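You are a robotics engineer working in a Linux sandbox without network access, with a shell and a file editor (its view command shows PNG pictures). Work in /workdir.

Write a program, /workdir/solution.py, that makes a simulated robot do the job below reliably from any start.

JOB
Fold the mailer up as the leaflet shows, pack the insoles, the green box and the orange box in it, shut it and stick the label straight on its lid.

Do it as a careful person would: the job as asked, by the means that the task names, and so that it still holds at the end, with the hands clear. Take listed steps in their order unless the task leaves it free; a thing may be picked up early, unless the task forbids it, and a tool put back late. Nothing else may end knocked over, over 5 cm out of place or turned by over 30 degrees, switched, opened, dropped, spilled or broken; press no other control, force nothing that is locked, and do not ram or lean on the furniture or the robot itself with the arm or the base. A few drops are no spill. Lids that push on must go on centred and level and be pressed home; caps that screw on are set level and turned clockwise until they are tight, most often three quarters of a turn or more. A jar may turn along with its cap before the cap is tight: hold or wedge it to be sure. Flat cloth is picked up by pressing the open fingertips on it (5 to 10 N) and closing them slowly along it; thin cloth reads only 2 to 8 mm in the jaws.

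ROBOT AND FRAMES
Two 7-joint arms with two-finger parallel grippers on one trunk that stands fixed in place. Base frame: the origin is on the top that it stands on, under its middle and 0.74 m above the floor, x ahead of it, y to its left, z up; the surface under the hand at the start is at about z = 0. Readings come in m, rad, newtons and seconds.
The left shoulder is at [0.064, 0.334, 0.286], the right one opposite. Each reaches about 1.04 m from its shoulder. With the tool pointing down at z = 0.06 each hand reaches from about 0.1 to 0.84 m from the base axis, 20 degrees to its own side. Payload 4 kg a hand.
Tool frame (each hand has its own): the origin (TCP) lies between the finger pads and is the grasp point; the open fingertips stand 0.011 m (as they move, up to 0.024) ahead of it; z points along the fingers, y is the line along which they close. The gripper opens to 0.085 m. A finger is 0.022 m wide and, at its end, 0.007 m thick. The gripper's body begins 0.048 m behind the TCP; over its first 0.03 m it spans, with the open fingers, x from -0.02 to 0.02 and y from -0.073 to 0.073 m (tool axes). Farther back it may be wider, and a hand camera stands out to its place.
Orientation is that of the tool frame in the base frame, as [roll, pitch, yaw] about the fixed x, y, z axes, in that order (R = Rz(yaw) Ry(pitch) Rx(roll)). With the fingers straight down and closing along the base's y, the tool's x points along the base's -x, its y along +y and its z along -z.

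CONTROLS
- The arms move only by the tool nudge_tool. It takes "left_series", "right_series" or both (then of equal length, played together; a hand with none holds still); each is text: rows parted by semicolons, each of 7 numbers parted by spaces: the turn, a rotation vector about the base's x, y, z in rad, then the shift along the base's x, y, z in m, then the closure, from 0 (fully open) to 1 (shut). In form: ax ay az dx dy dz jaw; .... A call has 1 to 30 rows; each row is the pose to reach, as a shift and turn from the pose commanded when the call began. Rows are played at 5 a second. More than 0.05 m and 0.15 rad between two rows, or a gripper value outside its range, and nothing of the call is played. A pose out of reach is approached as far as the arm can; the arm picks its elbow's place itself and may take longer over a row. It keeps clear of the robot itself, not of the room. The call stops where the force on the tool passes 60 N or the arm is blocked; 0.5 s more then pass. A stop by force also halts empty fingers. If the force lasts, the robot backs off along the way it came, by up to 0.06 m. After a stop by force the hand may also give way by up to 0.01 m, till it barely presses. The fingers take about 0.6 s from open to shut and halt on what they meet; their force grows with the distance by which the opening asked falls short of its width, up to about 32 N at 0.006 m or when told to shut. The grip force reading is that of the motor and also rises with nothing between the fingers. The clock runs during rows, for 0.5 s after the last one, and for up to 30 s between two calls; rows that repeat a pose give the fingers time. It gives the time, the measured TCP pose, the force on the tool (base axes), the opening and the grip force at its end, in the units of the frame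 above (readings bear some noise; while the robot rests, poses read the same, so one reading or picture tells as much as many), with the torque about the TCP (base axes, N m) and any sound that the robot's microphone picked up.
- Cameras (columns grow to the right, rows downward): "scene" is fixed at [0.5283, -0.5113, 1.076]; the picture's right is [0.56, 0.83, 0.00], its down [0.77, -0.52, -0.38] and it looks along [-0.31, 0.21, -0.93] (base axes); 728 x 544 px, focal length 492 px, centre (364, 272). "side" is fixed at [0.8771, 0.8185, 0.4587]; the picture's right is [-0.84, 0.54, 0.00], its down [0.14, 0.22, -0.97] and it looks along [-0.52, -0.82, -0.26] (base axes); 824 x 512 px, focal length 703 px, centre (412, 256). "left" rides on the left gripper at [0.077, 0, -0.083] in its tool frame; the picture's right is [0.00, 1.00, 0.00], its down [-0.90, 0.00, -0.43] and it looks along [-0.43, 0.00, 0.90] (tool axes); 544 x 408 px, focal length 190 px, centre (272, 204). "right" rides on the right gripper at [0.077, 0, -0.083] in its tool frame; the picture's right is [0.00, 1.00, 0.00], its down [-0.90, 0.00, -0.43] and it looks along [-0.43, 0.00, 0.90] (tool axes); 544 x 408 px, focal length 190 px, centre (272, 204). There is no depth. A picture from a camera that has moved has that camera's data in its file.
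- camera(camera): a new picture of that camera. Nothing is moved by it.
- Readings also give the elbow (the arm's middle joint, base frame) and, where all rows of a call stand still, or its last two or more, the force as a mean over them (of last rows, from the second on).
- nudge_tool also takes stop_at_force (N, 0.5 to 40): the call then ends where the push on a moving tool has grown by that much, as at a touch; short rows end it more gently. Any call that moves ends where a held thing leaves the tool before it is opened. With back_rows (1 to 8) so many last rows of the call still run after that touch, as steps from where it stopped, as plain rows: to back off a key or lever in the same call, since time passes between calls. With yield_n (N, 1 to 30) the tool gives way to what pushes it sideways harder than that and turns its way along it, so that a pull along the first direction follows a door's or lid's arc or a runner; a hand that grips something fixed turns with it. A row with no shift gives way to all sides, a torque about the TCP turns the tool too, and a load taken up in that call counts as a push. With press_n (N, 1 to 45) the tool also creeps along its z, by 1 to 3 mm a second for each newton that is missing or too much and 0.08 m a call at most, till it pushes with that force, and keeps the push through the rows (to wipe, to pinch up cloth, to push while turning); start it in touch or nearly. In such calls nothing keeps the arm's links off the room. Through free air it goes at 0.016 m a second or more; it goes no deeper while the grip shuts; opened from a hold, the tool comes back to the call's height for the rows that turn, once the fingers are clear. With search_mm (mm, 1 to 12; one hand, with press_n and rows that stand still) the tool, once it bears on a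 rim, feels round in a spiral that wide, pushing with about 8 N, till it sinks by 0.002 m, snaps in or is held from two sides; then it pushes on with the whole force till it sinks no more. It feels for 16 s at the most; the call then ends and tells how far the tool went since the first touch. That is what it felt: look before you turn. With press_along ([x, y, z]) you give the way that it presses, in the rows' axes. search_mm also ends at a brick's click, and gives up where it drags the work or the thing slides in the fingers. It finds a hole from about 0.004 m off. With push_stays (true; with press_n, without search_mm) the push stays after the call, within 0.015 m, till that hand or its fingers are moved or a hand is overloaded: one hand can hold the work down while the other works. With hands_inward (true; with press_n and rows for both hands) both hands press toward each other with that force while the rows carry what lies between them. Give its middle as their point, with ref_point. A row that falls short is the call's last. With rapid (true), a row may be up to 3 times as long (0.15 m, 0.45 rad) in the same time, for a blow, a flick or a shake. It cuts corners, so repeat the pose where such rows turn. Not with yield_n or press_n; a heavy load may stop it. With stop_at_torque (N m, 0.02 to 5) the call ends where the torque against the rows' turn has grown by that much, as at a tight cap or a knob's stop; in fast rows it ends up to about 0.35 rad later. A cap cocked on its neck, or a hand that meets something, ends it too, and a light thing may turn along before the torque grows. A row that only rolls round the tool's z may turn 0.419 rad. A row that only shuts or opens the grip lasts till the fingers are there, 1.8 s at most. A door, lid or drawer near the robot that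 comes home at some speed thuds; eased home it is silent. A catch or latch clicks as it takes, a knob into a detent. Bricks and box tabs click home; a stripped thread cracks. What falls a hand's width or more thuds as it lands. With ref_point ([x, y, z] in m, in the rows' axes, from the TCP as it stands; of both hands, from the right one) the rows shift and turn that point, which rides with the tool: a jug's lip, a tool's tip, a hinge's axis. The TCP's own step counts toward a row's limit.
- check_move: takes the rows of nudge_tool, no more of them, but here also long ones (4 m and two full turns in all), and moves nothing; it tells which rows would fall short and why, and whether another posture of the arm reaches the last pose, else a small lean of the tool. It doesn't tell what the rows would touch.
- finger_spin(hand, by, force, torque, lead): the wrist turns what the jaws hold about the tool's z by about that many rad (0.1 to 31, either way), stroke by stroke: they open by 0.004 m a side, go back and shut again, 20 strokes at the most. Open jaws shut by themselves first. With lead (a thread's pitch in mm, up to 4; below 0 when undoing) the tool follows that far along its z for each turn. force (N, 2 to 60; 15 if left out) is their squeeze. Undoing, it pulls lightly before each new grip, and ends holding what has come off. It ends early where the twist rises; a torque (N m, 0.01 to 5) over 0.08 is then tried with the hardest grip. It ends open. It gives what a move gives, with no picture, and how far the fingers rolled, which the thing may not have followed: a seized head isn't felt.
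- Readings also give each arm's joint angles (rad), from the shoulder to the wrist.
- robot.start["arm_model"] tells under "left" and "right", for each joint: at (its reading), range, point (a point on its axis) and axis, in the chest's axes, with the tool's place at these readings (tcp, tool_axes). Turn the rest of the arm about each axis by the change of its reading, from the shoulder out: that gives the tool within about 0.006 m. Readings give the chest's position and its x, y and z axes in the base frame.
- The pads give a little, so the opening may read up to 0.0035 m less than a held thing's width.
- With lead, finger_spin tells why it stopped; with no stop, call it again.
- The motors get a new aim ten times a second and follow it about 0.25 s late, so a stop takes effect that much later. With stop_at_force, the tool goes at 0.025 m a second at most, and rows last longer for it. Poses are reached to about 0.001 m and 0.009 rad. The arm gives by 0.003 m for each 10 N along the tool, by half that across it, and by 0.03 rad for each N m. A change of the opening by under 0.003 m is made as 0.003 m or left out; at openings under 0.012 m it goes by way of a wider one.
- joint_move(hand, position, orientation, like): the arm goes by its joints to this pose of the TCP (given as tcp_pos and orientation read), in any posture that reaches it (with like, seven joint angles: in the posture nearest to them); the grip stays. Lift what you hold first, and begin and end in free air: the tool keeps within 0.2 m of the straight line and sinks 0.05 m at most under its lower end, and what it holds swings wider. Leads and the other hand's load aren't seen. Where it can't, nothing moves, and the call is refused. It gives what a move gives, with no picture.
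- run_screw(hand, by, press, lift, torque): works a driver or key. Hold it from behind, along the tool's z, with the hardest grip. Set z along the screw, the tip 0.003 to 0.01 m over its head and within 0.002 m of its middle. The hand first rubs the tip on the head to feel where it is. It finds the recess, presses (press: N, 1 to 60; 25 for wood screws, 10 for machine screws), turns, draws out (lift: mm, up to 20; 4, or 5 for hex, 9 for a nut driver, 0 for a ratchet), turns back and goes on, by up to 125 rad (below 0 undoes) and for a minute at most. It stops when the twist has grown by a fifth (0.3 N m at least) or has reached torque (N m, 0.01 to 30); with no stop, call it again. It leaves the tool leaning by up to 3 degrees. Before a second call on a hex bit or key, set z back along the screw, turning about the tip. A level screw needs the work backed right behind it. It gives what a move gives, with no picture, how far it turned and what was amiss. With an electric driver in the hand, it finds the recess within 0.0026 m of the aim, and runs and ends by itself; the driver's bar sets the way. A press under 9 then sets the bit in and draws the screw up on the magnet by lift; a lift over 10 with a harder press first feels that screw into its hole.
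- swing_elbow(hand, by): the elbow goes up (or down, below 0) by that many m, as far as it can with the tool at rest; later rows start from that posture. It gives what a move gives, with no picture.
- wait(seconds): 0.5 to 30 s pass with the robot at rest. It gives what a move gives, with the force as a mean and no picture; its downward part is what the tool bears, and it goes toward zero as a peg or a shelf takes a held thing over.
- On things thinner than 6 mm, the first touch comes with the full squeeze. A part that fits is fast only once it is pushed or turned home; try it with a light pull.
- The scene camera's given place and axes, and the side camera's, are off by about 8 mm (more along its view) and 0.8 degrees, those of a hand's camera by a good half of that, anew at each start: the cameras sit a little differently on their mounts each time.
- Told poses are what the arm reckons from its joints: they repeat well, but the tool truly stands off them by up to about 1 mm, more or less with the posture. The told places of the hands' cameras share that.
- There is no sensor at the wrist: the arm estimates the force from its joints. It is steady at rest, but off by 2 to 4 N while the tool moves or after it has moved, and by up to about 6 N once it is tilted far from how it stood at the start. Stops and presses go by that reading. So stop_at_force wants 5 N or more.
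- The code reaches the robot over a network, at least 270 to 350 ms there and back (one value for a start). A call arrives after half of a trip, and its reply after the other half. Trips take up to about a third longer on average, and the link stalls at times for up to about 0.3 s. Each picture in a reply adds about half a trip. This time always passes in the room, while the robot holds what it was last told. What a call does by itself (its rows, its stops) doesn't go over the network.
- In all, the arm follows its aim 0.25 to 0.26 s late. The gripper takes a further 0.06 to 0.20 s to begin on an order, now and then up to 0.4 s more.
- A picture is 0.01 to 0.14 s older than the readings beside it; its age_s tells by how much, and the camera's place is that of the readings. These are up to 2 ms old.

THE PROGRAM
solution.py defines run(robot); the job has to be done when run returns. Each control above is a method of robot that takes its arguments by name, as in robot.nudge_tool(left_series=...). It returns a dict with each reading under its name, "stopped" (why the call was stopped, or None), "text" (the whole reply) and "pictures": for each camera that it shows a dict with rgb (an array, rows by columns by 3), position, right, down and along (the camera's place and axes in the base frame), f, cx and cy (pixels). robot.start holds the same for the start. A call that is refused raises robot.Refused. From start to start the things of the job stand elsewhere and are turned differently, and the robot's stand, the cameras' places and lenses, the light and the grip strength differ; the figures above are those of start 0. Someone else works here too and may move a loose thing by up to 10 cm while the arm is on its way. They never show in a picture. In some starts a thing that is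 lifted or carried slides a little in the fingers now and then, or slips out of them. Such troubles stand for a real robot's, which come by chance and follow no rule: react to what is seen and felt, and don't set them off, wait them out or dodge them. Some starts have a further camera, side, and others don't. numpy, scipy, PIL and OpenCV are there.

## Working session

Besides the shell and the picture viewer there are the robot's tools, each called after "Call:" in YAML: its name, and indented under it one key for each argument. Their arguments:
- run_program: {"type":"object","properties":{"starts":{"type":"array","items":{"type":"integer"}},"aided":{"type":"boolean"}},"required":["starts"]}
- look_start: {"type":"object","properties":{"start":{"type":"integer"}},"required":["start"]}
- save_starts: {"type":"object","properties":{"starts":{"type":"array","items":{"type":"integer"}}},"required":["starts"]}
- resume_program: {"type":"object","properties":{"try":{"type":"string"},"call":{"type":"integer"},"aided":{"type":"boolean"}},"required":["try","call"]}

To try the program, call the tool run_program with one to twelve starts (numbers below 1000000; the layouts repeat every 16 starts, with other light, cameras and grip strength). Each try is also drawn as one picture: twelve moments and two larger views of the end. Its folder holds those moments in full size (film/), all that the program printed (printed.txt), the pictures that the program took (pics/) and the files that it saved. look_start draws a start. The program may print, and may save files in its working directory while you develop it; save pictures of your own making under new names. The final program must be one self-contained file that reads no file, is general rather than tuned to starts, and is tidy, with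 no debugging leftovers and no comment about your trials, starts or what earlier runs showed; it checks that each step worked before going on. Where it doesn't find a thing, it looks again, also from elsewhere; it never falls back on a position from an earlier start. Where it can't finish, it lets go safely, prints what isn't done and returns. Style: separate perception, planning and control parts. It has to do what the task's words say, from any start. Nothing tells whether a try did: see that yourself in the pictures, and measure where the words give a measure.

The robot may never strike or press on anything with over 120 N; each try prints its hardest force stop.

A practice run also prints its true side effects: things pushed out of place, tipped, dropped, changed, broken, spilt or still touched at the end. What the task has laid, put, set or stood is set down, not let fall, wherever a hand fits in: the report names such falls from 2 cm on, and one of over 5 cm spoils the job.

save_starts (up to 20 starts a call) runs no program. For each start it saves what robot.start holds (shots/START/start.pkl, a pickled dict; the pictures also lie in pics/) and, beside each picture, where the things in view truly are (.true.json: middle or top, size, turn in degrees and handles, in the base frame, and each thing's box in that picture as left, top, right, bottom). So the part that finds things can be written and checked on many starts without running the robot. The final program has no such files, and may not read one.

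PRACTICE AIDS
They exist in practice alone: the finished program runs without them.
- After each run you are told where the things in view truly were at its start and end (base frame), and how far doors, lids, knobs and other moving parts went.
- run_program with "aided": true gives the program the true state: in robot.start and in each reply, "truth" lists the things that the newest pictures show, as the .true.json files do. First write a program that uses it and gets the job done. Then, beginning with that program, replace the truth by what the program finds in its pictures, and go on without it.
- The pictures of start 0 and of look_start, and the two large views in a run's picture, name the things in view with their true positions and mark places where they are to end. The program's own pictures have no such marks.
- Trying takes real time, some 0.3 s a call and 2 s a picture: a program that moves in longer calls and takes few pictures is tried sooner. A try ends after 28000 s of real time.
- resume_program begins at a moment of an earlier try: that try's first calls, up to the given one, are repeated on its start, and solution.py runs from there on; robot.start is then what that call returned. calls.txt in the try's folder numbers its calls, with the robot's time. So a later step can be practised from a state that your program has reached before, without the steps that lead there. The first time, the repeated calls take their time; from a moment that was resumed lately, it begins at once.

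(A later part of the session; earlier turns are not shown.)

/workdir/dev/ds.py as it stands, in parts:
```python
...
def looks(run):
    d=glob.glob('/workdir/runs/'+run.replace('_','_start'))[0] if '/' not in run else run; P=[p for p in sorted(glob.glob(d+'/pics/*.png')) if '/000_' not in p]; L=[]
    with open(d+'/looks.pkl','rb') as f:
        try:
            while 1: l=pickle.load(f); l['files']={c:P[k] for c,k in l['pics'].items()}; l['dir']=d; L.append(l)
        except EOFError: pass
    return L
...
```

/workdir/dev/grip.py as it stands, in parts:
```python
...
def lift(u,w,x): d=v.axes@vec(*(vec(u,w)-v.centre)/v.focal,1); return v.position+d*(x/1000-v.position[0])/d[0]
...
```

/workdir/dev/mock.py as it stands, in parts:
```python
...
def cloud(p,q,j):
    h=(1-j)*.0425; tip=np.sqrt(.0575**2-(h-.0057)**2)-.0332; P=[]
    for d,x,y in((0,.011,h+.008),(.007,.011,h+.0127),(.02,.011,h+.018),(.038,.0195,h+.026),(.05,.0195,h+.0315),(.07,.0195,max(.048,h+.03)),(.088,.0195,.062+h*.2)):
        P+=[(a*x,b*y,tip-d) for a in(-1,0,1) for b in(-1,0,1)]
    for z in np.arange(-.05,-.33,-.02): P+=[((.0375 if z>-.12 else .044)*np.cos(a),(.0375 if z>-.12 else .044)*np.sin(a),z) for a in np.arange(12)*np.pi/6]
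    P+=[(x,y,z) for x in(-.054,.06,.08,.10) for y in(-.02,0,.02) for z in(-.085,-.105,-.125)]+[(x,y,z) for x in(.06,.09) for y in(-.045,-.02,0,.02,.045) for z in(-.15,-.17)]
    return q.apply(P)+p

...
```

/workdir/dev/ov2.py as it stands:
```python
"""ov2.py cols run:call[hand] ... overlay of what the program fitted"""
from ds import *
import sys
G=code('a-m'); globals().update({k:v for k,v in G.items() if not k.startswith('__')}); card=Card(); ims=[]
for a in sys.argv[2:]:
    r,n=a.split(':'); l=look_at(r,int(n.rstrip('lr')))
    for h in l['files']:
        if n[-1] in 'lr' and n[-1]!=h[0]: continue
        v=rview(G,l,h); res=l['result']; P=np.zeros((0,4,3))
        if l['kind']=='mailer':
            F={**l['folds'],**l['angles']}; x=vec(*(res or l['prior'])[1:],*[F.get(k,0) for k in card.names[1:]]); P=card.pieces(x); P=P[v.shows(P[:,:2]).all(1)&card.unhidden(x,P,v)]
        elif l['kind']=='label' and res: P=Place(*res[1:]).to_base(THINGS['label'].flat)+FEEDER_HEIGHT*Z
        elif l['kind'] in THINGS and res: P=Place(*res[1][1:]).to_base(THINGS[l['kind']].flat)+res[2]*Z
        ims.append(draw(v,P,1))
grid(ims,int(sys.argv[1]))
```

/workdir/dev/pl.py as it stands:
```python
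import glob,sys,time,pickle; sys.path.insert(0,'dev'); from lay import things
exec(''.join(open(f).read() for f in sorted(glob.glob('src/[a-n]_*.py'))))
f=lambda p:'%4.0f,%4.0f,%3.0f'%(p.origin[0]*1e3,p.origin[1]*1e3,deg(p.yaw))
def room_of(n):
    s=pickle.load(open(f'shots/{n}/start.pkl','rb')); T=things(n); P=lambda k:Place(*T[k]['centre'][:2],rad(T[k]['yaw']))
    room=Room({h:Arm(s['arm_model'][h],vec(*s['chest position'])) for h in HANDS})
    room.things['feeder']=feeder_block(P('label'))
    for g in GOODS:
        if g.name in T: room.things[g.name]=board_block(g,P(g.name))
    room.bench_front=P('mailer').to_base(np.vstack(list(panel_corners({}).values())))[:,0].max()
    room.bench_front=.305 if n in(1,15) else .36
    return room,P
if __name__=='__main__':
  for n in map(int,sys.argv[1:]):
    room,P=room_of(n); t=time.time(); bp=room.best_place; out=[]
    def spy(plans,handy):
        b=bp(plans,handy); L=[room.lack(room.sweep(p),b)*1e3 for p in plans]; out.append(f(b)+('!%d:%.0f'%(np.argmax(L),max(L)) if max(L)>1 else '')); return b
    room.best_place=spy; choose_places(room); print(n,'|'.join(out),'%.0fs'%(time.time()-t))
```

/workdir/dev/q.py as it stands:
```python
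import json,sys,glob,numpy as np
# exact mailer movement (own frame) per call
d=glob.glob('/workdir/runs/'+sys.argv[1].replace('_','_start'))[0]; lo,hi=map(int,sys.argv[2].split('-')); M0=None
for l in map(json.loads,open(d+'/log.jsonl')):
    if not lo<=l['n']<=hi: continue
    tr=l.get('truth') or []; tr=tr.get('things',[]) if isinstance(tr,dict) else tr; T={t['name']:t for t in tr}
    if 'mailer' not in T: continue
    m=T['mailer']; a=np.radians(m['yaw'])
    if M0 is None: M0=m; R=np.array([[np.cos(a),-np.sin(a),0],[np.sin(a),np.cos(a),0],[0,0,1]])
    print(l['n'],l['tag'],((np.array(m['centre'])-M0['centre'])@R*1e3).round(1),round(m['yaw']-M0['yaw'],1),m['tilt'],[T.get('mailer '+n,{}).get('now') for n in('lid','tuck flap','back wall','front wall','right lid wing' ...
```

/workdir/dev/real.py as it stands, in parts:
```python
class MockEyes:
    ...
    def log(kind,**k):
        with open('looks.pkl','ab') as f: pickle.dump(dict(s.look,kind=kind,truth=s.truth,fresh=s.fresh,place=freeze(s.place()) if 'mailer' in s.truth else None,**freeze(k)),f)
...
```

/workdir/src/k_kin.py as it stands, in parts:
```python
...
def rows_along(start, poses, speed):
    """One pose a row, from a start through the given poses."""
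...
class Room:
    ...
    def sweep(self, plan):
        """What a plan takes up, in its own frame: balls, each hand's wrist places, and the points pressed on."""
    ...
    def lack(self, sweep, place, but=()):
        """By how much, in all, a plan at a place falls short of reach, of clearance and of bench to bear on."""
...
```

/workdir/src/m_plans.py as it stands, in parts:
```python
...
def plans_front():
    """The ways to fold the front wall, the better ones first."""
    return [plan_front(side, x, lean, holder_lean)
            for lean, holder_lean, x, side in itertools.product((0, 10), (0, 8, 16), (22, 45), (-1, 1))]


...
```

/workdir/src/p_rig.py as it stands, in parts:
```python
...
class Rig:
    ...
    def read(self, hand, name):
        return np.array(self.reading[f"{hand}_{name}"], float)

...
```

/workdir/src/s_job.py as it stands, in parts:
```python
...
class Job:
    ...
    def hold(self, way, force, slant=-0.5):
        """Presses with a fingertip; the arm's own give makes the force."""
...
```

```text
truly, at the end (base frame, m): mailer middle [0.252, -0.147, 0.002], turned 106.0 degrees; insoles middle [0.253, -0.15, 0.011], turned -67.0 degrees; mailer inside top [0.248, -0.148, 0.003], turned 106.0 degrees; green box middle [0.252, -0.146, 0.027], turned -74.0 degrees; orange box middle [0.252, -0.147, 0.043], turned -73.0 degrees; label middle [0.189, 0.149, 0.075], turned 75.0 degrees; label feeder middle [0.141, 0.162, 0.038], turned 75.0 degrees; mailer left wall top middle [0.277, -0.234, 0.063], turned to 81.5 degrees (shut 90.0, open 0.0); goods board middle [0.201, -0.645, 0.005], turned 178.0 degrees; mailer left outer wall middle [0.278, -0.237, 0.032], turned to 89.6 degrees (shut 90.0, open 0.0); mailer left lid wing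 middle [0.274, -0.226, 0.039], turned to 90.3 degrees (shut 90.0, open 0.0); mailer left back ear middle [0.251, -0.241, 0.03], turned to 89.4 degrees (shut 90.0, open 0.0); mailer left inner wall middle [0.276, -0.23, 0.034], turned to 97.7 degrees (shut 90.0, open 0.0); mailer left front ear middle [0.304, -0.225, 0.031], turned to 89.9 degrees (shut 90.0, open 0.0); mailer right wall top middle [0.227, -0.06, 0.063], turned to 81.5 degrees (shut 90.0, open 0.0); mailer right front ear middle [0.253, -0.053, 0.031], turned to 89.4 degrees (shut 90.0, open 0.0)
truly, parts that move: mailer right inner wall turns from 90 (shut) to 0 (open) degrees: -0 at the start, -0 to 110.7 on the way, 97.7 at the end; mailer right front ear turns from 90 (shut) to 0 (open) degrees: -0 at the start, -27.5 to 162.4 on the way, 89.4 at the end; mailer right wall top turns from 90 (shut) to 0 (open) degrees: -0 at the start, -0 to 98.9 on the way, 81.5 at the end; mailer right outer wall turns from 90 (shut) to 0 (open) degrees: -0 at the start, -0 to 90.5 on the way, 89.6 at the end; mailer right back ear turns from 90 (shut) to 0 (open) degrees: 0 at the start, -32.4 to 156.2 on the way, 89.4 at the end; mailer front wall turns from 90 (shut) to 0 (open) degrees: 0 at the start, 0 to 146.3 on the way, 89.2 at the end; mailer right lid wing turns from 90 (shut) to 0 (open) degrees: 0 at the start, -0.6 to 159.4 on the way, 91.3 at the end; mailer left front ear turns from 90 (shut) to 0 (open) degrees: -0 at the start, -27.5 to 165.2 on the way, 89.9 at the end
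0:23 1:58   LOOK 97 roll_wall:roll.looks 0.61:49 0.46:39 err -0.4,0.3,0.3 T+92/80
2:103   LOOK 140 roll_wall:roll.looks 0.68:50 0.55:41 err -0.1,0.7,-0.2 T-89/80
3:150   STOP 157 pick_up row 4 (right hand): the held thing left the tool; the commanded pose is now the
While trying to pack the insoles: it is not between the fingers
4:186 5:200 6:214 7:241 8:257   LOOK 273 shut:looks 0.65:36 0.67:31 0.46:29 err 0.6,0.4,0.4 K98/89
9:273 While trying to stick the label on: the label has moved
  TXT 281 attempt left hand out of reach, approached as far as the arm can: row 3 (row 3: joint 6 at its end (1 is at the shoulder); short by 0.027 m and 0.0 rad)
While trying to stick the label on: the label has moved
  TXT 300 attempt left hand out of reach, approached as far as the arm can: row 3 (row 3: joint 6 at its end (1 is at the shoulder); short by 0.028 m and 0.017 rad)
While trying to stick the label on: the label has moved
  TXT 319 attempt left hand out of reach, approached as far as the arm can: row 3 (row 3: joint 6 at its end (1 is at the shoulder); short by 0.029 m and 0.0 rad)
While trying to stick the label on: the label has moved
  TXT 338 attempt left hand out of reach, approached as far as the arm can: row 3 (row 3: joint 6 at its end (1 is at the shoulder); short by 0.019 m and 0.035 rad)
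GAVE UP
[341] t774 M(252,-147,106) F89 B91 L91 K89 Ef+89 Eb+89 O+90 T+82 I+98 W+91 Ef-90 Eb-89 O-90 T-82 I-98 W-90
minsup 0.50 maxerr [1.9 1.7 0.5]

start 900014: the program ran to its end; ended at 692 s after 292 calls; force stops 0; side effects: none; picture: runs/064_start900014/film.png
truly, at the start (base frame, m): mailer middle [0.222, -0.173, 0.002], turned 75.0 degrees; insoles middle [0.076, -0.592, 0.017], turned 94.0 degrees; mailer inside top [0.218, -0.172, 0.003], turned 75.0 degrees; green box middle [0.156, -0.586, 0.017], turned 94.0 degrees; orange box middle [0.241, -0.58, 0.017], turned 94.0 degrees; label middle [0.179, 0.109, 0.075], turned 105.0 degrees; work t-shirt middle [-0.052, -0.832, 0.048], its own corners (two of the hem, then the upper outer ends) [[-0.061, -0.738, 0.008], [-0.033, -0.842, 0.006], [-0.181, -0.751, 0.016], [0.007, -0.763, 0.005]], the middle of its top edge [-0.085, -0.942, 0.008], 12% lying open; laundry tub middle [-0.075, -0.84, 0.043], turned -180.0 degrees; goods board middle [0.151, -0.587, 0.005], turned 94.0 degrees; mailer right front ear middle [0.327, -0.086, 0.002], turned to -0.0 degrees (shut 90.0, open 0.0); mailer right inner wall middle [0.272, 0.011, 0.002], turned to -0.0 degrees (shut 90.0, open 0.0); mailer front wall middle [0.299, -0.194, 0.002], turned to 0.0 degrees (shut 90.0, open 0.0); mailer right wall top middle [0.263, -0.021, 0.002], turned to -0.0 degrees (shut 90.0, open 0.0); mailer right outer wall middle [0.255, -0.054, 0.002], turned to -0.0 degrees (shut 90.0, open 0.0)
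truly, at the end (base frame, m): mailer middle [0.252, -0.145, 0.002], turned 106.0 degrees; insoles middle [0.255, -0.148, 0.011], turned -70.0 degrees; mailer inside top [0.249, -0.147, 0.003], turned 106.0 degrees; green box middle [0.253, -0.144, 0.027], turned -74.0 degrees; orange box middle [0.253, -0.144, 0.043], turned -74.0 degrees; label middle [0.254, -0.146, 0.063], turned 104.0 degrees; mailer left wall top middle [0.277, -0.232, 0.063], turned to 86.1 degrees (shut 90.0, open 0.0); mailer left outer wall middle [0.278, -0.236, 0.032], turned to 89.6 degrees (shut 90.0, open 0.0); mailer left lid wing middle [0.273, -0.225, 0.038], turned to 90.7 degrees (shut 90.0, open 0.0); mailer left inner wall middle [0.276, -0.229, 0.033], turned to 93.2 degrees (shut 90.0, open 0.0); mailer left front ear middle [0.304, -0.225, 0.031], turned to 89.8 degrees (shut 90.0, open 0.0); mailer right front ear middle [0.255, -0.051, 0.031], turned to 89.4 degrees (shut 90.0, open 0.0); mailer left back ear middle [0.251, -0.239, 0.03], turned to 89.8 degrees (shut 90.0, open 0.0); mailer right wall top middle [0.228, -0.059, 0.063], turned to 85.0 degrees (shut 90.0, open 0.0); mailer right lid wing middle [0.229, -0.067, 0.038], turned to 91.2 degrees (shut 90.0, open 0.0); mailer right outer wall middle [0.227, -0.055, 0.032], turned to 89.6 degrees (shut 90.0, open 0.0)
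truly, parts that move: mailer right front ear turns from 90 (shut) to 0 (open) degrees: -0 at the start, -26.1 to 160.7 on the way, 89.4 at the end; mailer right inner wall turns from 90 (shut) to 0 (open) degrees: -0 at the start, -0 to 114.7 on the way, 94.3 at the end; mailer front wall turns from 90 (shut) to 0 (open) degrees: 0 at the start, 0 to 145.8 on the way, 89.2 at the end; mailer right wall top turns from 90 (shut) to 0 (open) degrees: -0 at the start, -0 to 98.9 on the way, 85 at the end; mailer right outer wall turns from 90 (shut) to 0 (open) degrees: -0 at the start, -0 to 90.5 on the way, 89.6 at the end; mailer left front ear turns from 90 (shut) to 0 (open) degrees: -0 at the start, -26.1 to 165.5 on the way, 89.8 at the end; mailer left inner wall turns from 90 (shut) to 0 (open) degrees: -0 at the start, -0 to 111.2 on the way, 93.2 at the end; mailer left wall top turns from 90 (shut) to 0 (open) degrees: -0 at the start, -1.4 to 98.9 on the way, 86.1 at the end
0:23 1:57 2:102 3:150 4:164 5:178 While trying to pack the orange box: it is not where it was
6:211 7:238 8:254   STOP 264 close_lid:guide row 13 (left hand): the held thing left the tool; the commanded pose is now the
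  LOOK 271 shut:looks 0.57:32 0.57:31 0.44:27 err 0.9,0.1,-0.9 K76/89
9:271   held -1.1,-1.9,-1.8  stuck -0.6,-0.4,-2.0
10:290 11:292 [292] t692 M(252,-145,106) F89 B91 L91 K88 Ef+89 Eb+89 O+90 T+85 I+94 W+91 Ef-90 Eb-90 O-90 T-86 I-93 W-91
minsup 0.47 maxerr [1.2 1.4 1.5]
```

```bash
cd /workdir; python3 dev/q.py 064_100001 253-266; python3 dev/q.py 064_200003 241-251;  python3 dev/lg.py 064_400005 8-16; python3 dev/lg.py 064_400005 30-38; python3 dev/lg.py 064_500006 180-186 gre rw; python3 dev/lg.py 064_700011 157-194 ins rw M; python3 dev/lg.py 064_800013 155-159 ins rw;  python3 dev/lg.py 064_900014 178-186 ora rp
```

```text
253 close_lid:ready [0. 0. 0.] 0.0 0 [-13.9, 79.5, None, 90.1, 90.9, 91.1]
254 hold:hold [0. 0. 0.] 0.0 0 [-13.9, 79.5, None, 90.1, 90.9, 91.1] [-0.  1. -2.] [-0. -0.  9.]
255 hold:hold [0. 0. 0.] 0.0 0 [-13.9, 79.5, None, 90.1, 90.9, 91.1] [-0.  1. -2.] [-3.  0. 28.]
256 hold:hold [0. 0. 0.] 0.0 0 [-13.9, 79.5, None, 90.1, 90.9, 91.1]
257 hold:hold [0. 0. 0.] 0.0 0 [-13.9, 79.5, None, 90.1, 90.9, 91.1]
258 close_lid:catch [ 1.6 -4.7  0. ] -2.0 0 [27.0, 79.3, None, None, 90.8, 91.1] [ 0.  2. -0.] [-3.  0. 28.]
259 close_lid:guide [ 2.3 -9.2  0. ] -5.0 0 [40.3, 107.1, None, None, 90.8, 91.1] [ 1.  0. 18.] [-1. -1. 28.]
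260 crease:bend [0.6 5.1 0. ] 3.0 0 [91.5, -9.9, None, 90.2, None, 91.1] [ 11. -16.  12.] [-3.  2. 27.]
261 crease [-0.4  8.5  0. ] 4.0 0 [91.5, -9.4, None, 90.1, None, 91.1] [  9. -13.  13.] [-6.  5. 30.]
262 crease:relax [-2.3 15.5  0. ] 5.0 0 [84.3, -3.8, None, 90.1, None, 91.0] [-1. -2.  0.] [-0. -1.  4.]
263 crease:relax [-2.3 15.5  0. ] 5.0 0 [56.2, 15.8, None, 90.1, 90.8, 91.0] [ 1.  0. -2.] [-6.  3. 32.]
264 close_lid [-1.4 15.2  0. ] 5.0 0 [56.1, 15.8, None, 90.1, 90.8, 91.0] [ 1.  0. -2.] [-2. -0.  0.]
265 shut:looks [-1.4 15.2  0. ] 5.0 0 [56.1, 15.8, None, 90.1, 90.8, 91.0] [ 1.  0. -2.] [ 0.  0. -0.]
266 shut:looks [-1.4 15.2  0. ] 5.0 0 [56.1, 15.8, None, 90.1, 90.8, 91.0]
241 hold:hold [0. 0. 0.] 0.0 0 [-12.9, 79.5, None, 90.3, 91.4, 91.4] [ 0. -1.  0.] [-4.  1. 31.]
242 hold:hold [0. 0. 0.] 0.0 0 [-12.9, 79.5, None, 90.3, 91.4, 91.4]
243 hold:hold [0. 0. 0.] 0.0 0 [-12.9, 79.5, None, 90.3, 91.4, 91.4]
244 close_lid:catch [ 0.3 -2.2  0. ] -1.0 0 [28.6, 79.3, None, None, 91.4, 91.4] [0. 4. 2.] [-3.  0. 32.]
245 close_lid:guide [ 1.9 -3.8  0. ] -2.0 0 [64.5, 116.9, None, 90.2, 91.4, 91.4] [1. 0. 2.] [-1. -2.  4.]
246 close_lid:guide [ 1.9 -3.8  0. ] -2.0 0 [65.4, 116.5, None, 90.2, 91.4, 91.4] [ 2. -2.  2.] [ 0. -4. 31.]
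247 crease:bend [ 1.9 -3.8  0. ] -2.0 0 [91.5, 88.1, None, 89.1, None, 91.4] [ 2.  0. 10.] [-0. -3. 32.]
248 crease [ 1.9 -3.8  0. ] -2.0 0 [91.5, 88.1, None, 89.1, None, 91.4] [ 2.  0. 10.] [-1. -3. 32.]
249 crease:relax [ 1.9 -3.8  0. ] -2.0 0 [90.7, 88.9, None, 89.2, None, 91.4] [-0. -2. -0.] [-0. -3. 32.]
250 close_lid [ 1.9 -3.8  0. ] -2.0 0 [90.5, 89.1, None, 89.2, None, 91.4] [-0. -2. -0.] [-1. -1. -1.]
251 shut:looks [ 1.9 -3.8  0. ] -2.0 0 [90.5, 89.1, None, 89.2, 91.4, 91.4] [-0. -2. -0.] [-1. -1.  1.]
## 064_start400005
8 cam M=187,-134,2,55,0
9 worker_comes lw=0.0 rw=0.0
12 hold l=-1,2,25
13 hold l=-2,1,29
15 lift M=185,-132,2,55,0 l=3,1,2 lw=6.5
16 attempt M=186,-130,2,55,0 l=3,2,5 lw=22.8
## 064_start400005
30 worker_comes M=186,-130,2,55,0 lw=0.0 rw=0.0
33 hold l=1,0,23
34 hold l=-0,-0,30
36 lift M=184,-128,2,55,0 F=60 l=2,3,32 r=1,-6,3
37 leave F=27 r=0,0,-1
38 bend F=143 Ef+=-16 Ef-=-16 r=3,-4,20
## 064_start500006
180 cam gre=242,-530,17,-180,0,9,25
181 pick_up gre=242,-530,17,180,0,9,25 rw=53.3
182 pick_up gre=241,-531,106,180,0,98,114
183 set_down gre=245,-509,17,-167,0,9,25 rw=0.0
## 064_start700011
157 pick_up M=251,-156,2,93,0 ins=52,-552,18,84,0,9,26 rw=26.8
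158 pick_up ins=53,-552,106,84,0,98,115
159 set_down ins=277,-363,105,-79,4,92,117 rw=25.5
161 set_down ins=273,-326,8,-79,0,0,16 rw=0.0
165 set_down rw=59.6
184 come_over rw=64.5
186 pick_up ins=273,-326,8,-76,0,0,16 rw=28.8
187 pick_up ins=273,-328,104,-76,0,96,112
188 set_down ins=277,-356,104,96,0,95,112
190 set_down ins=254,-157,103,96,0,94,111
191 set_down ins=252,-156,87,96,0,79,96
192 set_down ins=253,-157,38,96,0,30,47
193 set_down ins=253,-155,11,96,0,3,19 rw=59.2
## 064_start800013
155 cam ins=198,-720,17,178,0,9,25
156 pick_up ins=199,-722,17,-176,0,9,25 rw=29.2
157 pick_up ins=196,-722,17,-176,0,9,25 rw=0.4
## 064_start900014
178 cam ora=241,-580,17,94,0,9,25
179 pick_up rp=293,-356,131
180 come_over rp=239,-580,100
182 come_over ora=185,-544,17,93,0,9,25 rp=241,-578,58
183 cam ora=177,-539,17,95,0,9,25
185 attempt rp=241,-578,148
186 attempt rp=241,-578,295
```

```bash
cd /workdir/dev && python3 - <<'E'
from ds import *
for r,lo,hi in(('064_800013',273,300),('064_900014',178,186)):
    for l in looks(r):
        if lo<=l['n']<=hi: print(r,l['n'],l['kind'],l['tag'],l['result'] and np.round(l['result'][1:] if l['result'][0]=='#P' else [*l['result'][1][1:],l['result'][2]],4))
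E
python3 ov2.py 2 064_800013:276 064_800013:279 064_900014:181 064_100001:267
```

```text
064_800013 275 label peel_label:ready [0.1888 0.1487 1.3207]
064_800013 277 label peel_label:comes [ 0.1896  0.1487 -1.8319]
064_800013 290 mailer survey [ 0.2499 -0.146   1.8579]
064_800013 290 label survey [0.1873 0.1483 1.3109]
064_800013 294 label peel_label:ready [0.1891 0.1491 1.3127]
064_800013 296 label peel_label:comes [ 0.1892  0.1489 -1.8307]
064_900014 180 orange box come_over [ 0.2405 -0.5785  1.6447  0.025 ]
064_900014 182 orange box come_over None
```

View /workdir/v/a.png

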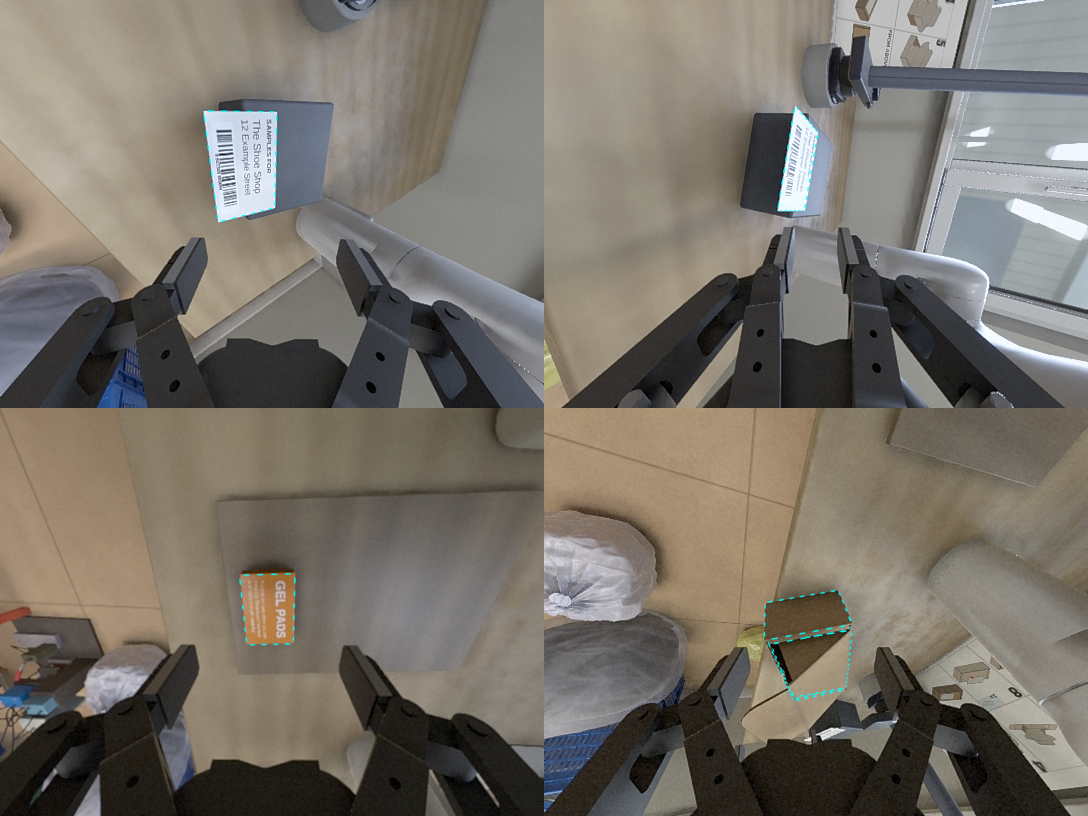

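```bash
cd /workdir && python3 - <<'E'
import json
for r,ns in(('064_start100001',(258,259,260)),('064_start400005',(15,265,266)),('063_start95',(253,))):
  for l in map(json.loads,open(f'runs/{r}/log.jsonl')):
    if l['n'] in ns and 'left_width' in l: print(r,l['n'],l['t'],l['tag'],l['left_width'],l['left_finger_force'],l['left_tcp_pos'],l['left_orientation'],l['left_force'],l['left_ft_torque'],l['right_tcp_pos'],l['right_force'],l['stopped'])
E
ls runs/064_start100001/film | head -20; grep -n "^259\|^15 \|^15\b" runs/064_start100001/calls.txt | cut -c1-200; cat dev/mock.py | cut -c1-220
```

```text
064_start100001 258 619.5 close_lid:catch 0.0804 1.3 [0.2643, -0.1178, 0.1365] [-2.962, 0.004, -1.262] [-2.2, -0.2, -0.2] [-0.04, 0.03, -0.2] [0.2973, -0.2451, 0.0829] [0.7, -2.6, 28.2] None
064_start100001 259 622.9 close_lid:guide 0.0572 31.6 [0.2776, -0.1153, 0.1104] [2.595, -0.026, -1.279] [-0.4, 0.6, 18.1] [-0.97, 1.55, -0.96] [0.2975, -0.2449, 0.0828] [0.9, -0.8, 28.1] None
064_start100001 260 625.9 crease:bend 0.058 20.4 [0.2995, -0.1031, 0.0841] [-3.129, 0.0, -1.229] [12.0, 15.4, 12.2] [0.0, 0.26, 0.23] [0.2957, -0.2462, 0.0825] [-1.1, -3.9, 27.3] None
064_start400005 15 44.0 lift_edge:lift 0.0065 2.2 [0.1839, -0.0883, 0.0249] [2.515, -0.003, -0.626] [1.0, 2.5, 1.9] [-0.31, 0.13, 0.16] [0.2964, -0.185, 0.0241] [-1.1, -1.6, 0.4] stopped in row 9 (left hand): the force on the tool passed its limit at 60 N (the readings are from after the stop); the commanded pose is now the measured one
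064_start400005 265 619.1 close_lid:catch 0.0806 1.4 [0.2632, -0.1175, 0.136] [-2.96, 0.0, -1.262] [-4.3, -1.2, -0.1] [-0.09, -0.17, -0.2] [0.2961, -0.245, 0.0828] [1.6, -3.6, 28.9] None
064_start400005 266 623.0 close_lid:guide 0.0327 3.7 [0.2803, -0.113, 0.101] [2.634, -0.005, -1.261] [2.4, 1.0, 5.1] [-0.29, 0.3, 0.17] [0.2961, -0.2447, 0.0828] [1.6, -2.8, 28.5] None
063_start95 253 613.9 shut:guide 0.0328 4.0 [0.2806, -0.1136, 0.1025] [2.635, -0.007, -1.246] [-0.2, -1.0, 5.6] [-0.16, -0.07, -0.02] [0.2972, -0.2445, 0.0829] [3.2, -1.8, 30.1] None
00_0s.png
01_49s.png
02_96s.png
03_124s.png
04_160s.png
05_199s.png
06_266s.png
07_330s.png
08_415s.png
09_516s.png
10_681s.png
11_852s.png
15:15 48.8 s nudge_tool
259:259 622.9 s nudge_tool
"""kinematic mock: only catches python errors and row-limit errors"""
import sys,pickle,runpy,io,contextlib,os,numpy as np
from scipy.spatial.transform import Rotation as R
from scipy.spatial.distance import cdist
NT=27
def cloud(p,q,j):
    h=(1-j)*.0425; tip=np.sqrt(.0575**2-(h-.0057)**2)-.0332; P=[]
    for d,x,y in((0,.011,h+.008),(.007,.011,h+.0127),(.02,.011,h+.018),(.038,.0195,h+.026),(.05,.0195,h+.0315),(.07,.0195,max(.048,h+.03)),(.088,.0195,.062+h*.2)):
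        P+=[(a*x,b*y,tip-d) for a in(-1,0,1) for b in(-1,0,1)]
    for z in np.arange(-.05,-.33,-.02): P+=[((.0375 if z>-.12 else .044)*np.cos(a),(.0375 if z>-.12 else .044)*np.sin(a),z) for a in np.arange(12)*np.pi/6]
    P+=[(x,y,z) for x in(-.054,.06,.08,.10) for y in(-.02,0,.02) for z in(-.085,-.105,-.125)]+[(x,y,z) for x in(.06,.09) for y in(-.045,-.02,0,.02,.045) for z in(-.15,-.17)]
    return q.apply(P)+p

def turn(axis,a): return R.from_rotvec(axis*a).as_matrix()
class Kin:
    def __init__(self,model,chest):
        self.limits=np.array(model["range"]); self.zero=np.array(model["at"]); self.points=np.array(model["point"])+chest
        self.axes=np.array([a/np.linalg.norm(a) for a in np.array(model["axis"])]); self.tcp=np.array(model["tcp"])+chest; self.tool=R.from_matrix(np.array(model["tool_axes"]).T).as_matrix()
    def forward(self,joints):
        axes,shift,points,directions=np.eye(3),np.zeros(3),[],[]
        for point,axis,angle in zip(self.points,self.axes,joints-self.zero):
            points.append(axes@point+shift); directions.append(axes@axis); axes=axes@G['turn'](axis,angle); shift=points[-1]-axes@point
        return axes@self.tcp+shift,axes@self.tool,np.array(points),np.array(directions)
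    def follow(self,joints,pose):
        for _ in range(2):
            tcp,tool,points,axes=self.forward(joints); J=np.vstack([np.cross(axes,tcp-points).T,axes.T])
            joints=joints+J.T@np.linalg.solve(J@J.T+1e-4*np.eye(6),np.concatenate([pose.tcp-tcp,G['turn_between'](tool,pose.axes)]))
        return joints
class Mock:
    class Refused(Exception): pass
    def __init__(s,n):
        import json
        s.start=pickle.load(open(f'/workdir/shots/{n}/start.pkl','rb')); T={}
        for c in('scene','side','left','right'):
            for t in json.load(open(f'/workdir/shots/{n}/pics/000_{c}.true.json'))['things']: T[t['name']]=t
        for k,y in(('insoles',-.5),('green box',-.58),('orange box',-.66)): T.setdefault(k,dict(name=k,centre=[.2,y,0],yaw=0))
        s.start['truth']=list(T.values()); s.st=dict(s.start,text='',stopped=None); s.A=G['Rig'](s).arms; s.arms={h:Kin(s.start['arm_model'][h],np.array(s.start['chest position'])) for h in s.A}
    def who(s):
        return G['where']()
        f=sys._getframe(3); N=[]
        while f and f.f_code.co_name!='run':
            if f.f_code.co_name not in('play','move','stroke','travel','<module>'): N.append(f'{f.f_code.co_name}:{f.f_lineno}')
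            f=f.f_back
        return N[:2]
    def nudge_tool(s,**k):
        C={h:[cloud(s.st[h+'_tcp_pos'],R.from_euler('xyz',s.st[h+'_orientation']),1-s.st[h+'_width']/.085)]*30 for h in('left','right')}
        for h in('left','right'):
            if h+'_series' in k:
                rows=np.array([[float(v) for v in r.split()] for r in k[h+'_series'].split(';')]); assert len(rows)<=30
                a=np.vstack([np.zeros(7),rows]); m=3 if k.get('rapid') else 1
                assert np.linalg.norm(np.diff(a[:,3:6],axis=0),axis=1).max()<=0.05*m
                assert (R.from_rotvec(a[1:,:3])*R.from_rotvec(a[:-1,:3]).inv()).magnitude().max()<=0.15*m
                P=s.st[h+'_tcp_pos']+rows[:,3:6]; Q=R.from_rotvec(rows[:,:3])*R.from_euler('xyz',s.st[h+'_orientation'])
                d=np.linalg.norm(P-0.3095*Q.apply([0,0,1])-[0.06,0.33 if h=='left' else -0.33,0.286],axis=1)
                if d.min()<0.243 or d.max()>0.72: print('REACH',h,s.who(),d.min().round(3),d.max().round(3),file=sys.stderr)
                J=np.array(s.st[h+'_joint angles']); JJ=[]
                p0,q0=np.array(s.st[h+'_tcp_pos']),R.from_euler('xyz',s.st[h+'_orientation'])
                for p,q in zip(P,Q):
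                    for u in(.5,1): J=s.arms[h].follow(J,G['Pose'].from_tcp(p0+u*(p-p0),(R.from_rotvec(u*(q*q0.inv()).as_rotvec())*q0).as_matrix(),0))
                    p0,q0=p,q; JJ.append(J)
                JJ=np.array(JJ); s.st[h+'_joint angles']=list(J); m=np.minimum(JJ-s.arms[h].limits[:,0],s.arms[h].limits[:,1]-JJ).min(0)
                if m.min()<0.02: print('JOINT',h,s.who(),'j',m.argmin()+1,m.min().round(2),'j6',abs(JJ[:,5]).min().round(2),file=sys.stderr)
                if os.environ.get('JV')==h: print(s.who(),J.round(2),file=sys.stderr)
                C[h]=[cloud(p,q,j) for p,q,j in zip(P,Q,rows[:,6])]
                s.st[h+'_tcp_pos']=list(s.st[h+'_tcp_pos']+rows[-1,3:6]); s.st[h+'_width']=0.085*(1-rows[-1,6])
                s.st[h+'_orientation']=list((R.from_rotvec(rows[-1,:3])*R.from_euler('xyz',s.st[h+'_orientation'])).as_euler('xyz'))
        d=min(cdist(a,b).min() for a,b in zip(*C.values())); z=min(a[:,2].min() for c in C.values() for a in [x[NT:] for x in c])
        if d<0.012 or z<-0.002: print('CLOSE',s.who(),d.round(3),z.round(3),file=sys.stderr)
        s.st['t']+=len(rows)*0.2+0.85; w=s.who(); out=dict(s.st,text='click' if 'rock_in' in w else '')
        for h in('left','right'):
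            if h+'_series' in k:
                if w.startswith('hold') or 'crease' in w: out[h+'_force']=[0,0,32]
                if w.endswith(':lift'): out[h+'_force']=[0,0,12]
                if s.st[h+'_width']<1e-4: out[h+'_width']=.01 if 'wall.grip' in w or 'rock' in w else 0.0005 if 'peel' in w else .003 if w.endswith(('grip','carry')) else .05 if w.startswith(('pack','pick','set_down')) e
                P=s.arms[h].forward(np.array(s.st[h+'_joint angles']))[2]; d=np.linalg.norm(np.linspace(P[3],P[5],20)[:,:2],axis=1).min()
                if d<0.075: print('POLE',h,w,d.round(3),file=sys.stderr)
        return out
    def joint_move(s,hand,position,orientation,like=None):
        s.st[hand+'_tcp_pos']=position; s.st[hand+'_orientation']=orientation; s.st[hand+'_joint angles']=like; s.st['t']+=4; return dict(s.st)
    def swing_elbow(s,hand,by):
        J=s.A[hand].posture(G['Pose'].from_tcp(np.array(s.st[hand+'_tcp_pos']),R.from_euler('xyz',s.st[hand+'_orientation']).as_matrix(),0),0)
        if s.st[hand+'_joint angles'][5]<0: print('FLIPPED',hand,file=sys.stderr)
        s.st[hand+'_joint angles']=list(J); s.st['t']+=3; return dict(s.st)
    def wait(s,seconds): s.st['t']+=seconds; return dict(s.st)
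    def __getattr__(s,n): return lambda **k: dict(s.st)
os.chdir('/tmp'); G=runpy.run_path('/workdir/solution.py'); m=Mock(int(sys.argv[1]) if len(sys.argv)>1 else 0)
with contextlib.redirect_stdout(io.StringIO()): G['run'](m)
print('mock ok, t',round(m.st['t']))
```

```bash
cd /workdir && cat > dev/pf.py <<'E'
exec(open('dev/pl.py').read().split("if __name__")[0])
src=open('dev/mock.py').read(); exec(src[src.index('def cloud'):src.index('def turn')])
from scipy.spatial.distance import cdist
cl=lambda p:cloud(p.tcp,Rotation.from_matrix(p.axes),1-p.gap/.085)
K=list(itertools.product((0, 10), (0, 8, 16), (22, 45), (-1, 1))); P=plans_front()
for k,p in zip(K,P):
    if k[3]>0: continue
    H=cl(p.hold.poses[0]); o=[]
    for w in(p.lift,p.bend,p.relax):
        rows=rows_along(p.lift.poses[0],w.poses,0.05); D=[cdist(H,cl(r)) for r in rows]; i=np.argmin([d.min() for d in D]); a,b=np.unravel_index(D[i].argmin(),D[i].shape); h=p.hold.poses[0]
        o.append('%.0f %s %s'%(D[i].min()*1e3,((H[a]-h.tcp)@h.axes*1e3).round(),((cl(rows[i])[b]-rows[i].tcp)@rows[i].axes*1e3).round()) if w is p.lift else '%.0f'%(D[i].min()*1e3))
    print(k,o)
for n in range(16):
    if n==8: continue
    room,Q=room_of(n); L=[room.lack(room.sweep(p),Q('mailer'))*1e3 for p in P]; print(n,K[np.argmin(L)],'%.0f'%min(L),end=' | ')
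E
python3 dev/pf.py; python3 dev/lg.py 064_400005 9-15 lj rj lp rp;  python3 dev/lg.py 064_400005 30-36 lj rj lp rp
```

```text
(0, 0, 22, -1) ['7 [100.  20. -85.] [-20. -48. -46.]', '36', '24']
(0, 0, 45, -1) ['7 [100.  20. -85.] [-20. -48. -46.]', '36', '24']
(0, 8, 22, -1) ['6 [100.  20. -85.] [-19. -48. -46.]', '36', '22']
(0, 8, 45, -1) ['6 [100.  20. -85.] [-19. -48. -46.]', '36', '22']
(0, 16, 22, -1) ['3 [100.  20. -85.] [-19. -48. -46.]', '36', '19']
(0, 16, 45, -1) ['3 [100.  20. -85.] [-19. -48. -46.]', '36', '19']
(10, 0, 22, -1) ['10 [ 100.   20. -105.] [-19. -48. -46.]', '36', '29']
(10, 0, 45, -1) ['10 [ 100.   20. -105.] [-19. -48. -46.]', '36', '29']
(10, 8, 22, -1) ['12 [ 100.   20. -105.] [-19. -48. -46.]', '36', '28']
(10, 8, 45, -1) ['12 [ 100.   20. -105.] [-19. -48. -46.]', '36', '28']
(10, 16, 22, -1) ['12 [ 100.   20. -105.] [-19. -48. -46.]', '36', '27']
(10, 16, 45, -1) ['12 [ 100.   20. -105.] [-19. -48. -46.]', '36', '27']
0 (0, 0, 22, -1) 0 | 1 (0, 8, 22, -1) 0 | 2 (0, 0, 22, -1) 0 | 3 (0, 0, 22, -1) 0 | 4 (0, 0, 22, -1) 0 | 5 (0, 0, 22, -1) 0 | 6 (0, 0, 22, -1) 0 | 7 (0, 0, 22, -1) 0 | 9 (0, 0, 22, 1) 0 | 10 (0, 0, 22, -1) 0 | 11 (0, 0, 22, 1) 0 | 12 (0, 0, 22, -1) 0 | 13 (0, 0, 22, -1) 0 | 14 (0, 0, 22, -1) 0 | 15 (0, 0, 22, -1) 0 | ## 064_start400005
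9 worker_comes lj=0.41,0.84,-0.67,2.14,-0.72,0.17,0.46 lp=183,-90,50 rj=0.49,0.46,-0.04,2.38,0.04,0.31,-1.18 rp=303,-189,53
12 hold lj=0.36,0.96,-0.73,2.15,-0.69,0.06,0.52 lp=184,-89,24
15 lift lp=184,-88,25 rj=0.56,0.56,0.01,2.42,0.03,0.16,-1.22 rp=296,-185,24
## 064_start400005
30 worker_comes lj=0.40,0.84,-0.69,2.16,-0.74,0.14,0.48 lp=182,-86,50 rj=0.50,0.46,-0.04,2.37,0.04,0.31,-1.19 rp=302,-185,53
33 hold lj=0.35,0.96,-0.74,2.16,-0.70,0.05,0.54 lp=184,-85,23
36 lift lp=182,-84,24 rj=0.67,0.39,0.00,2.40,0.00,0.34,-1.29 rp=271,-163,69
```

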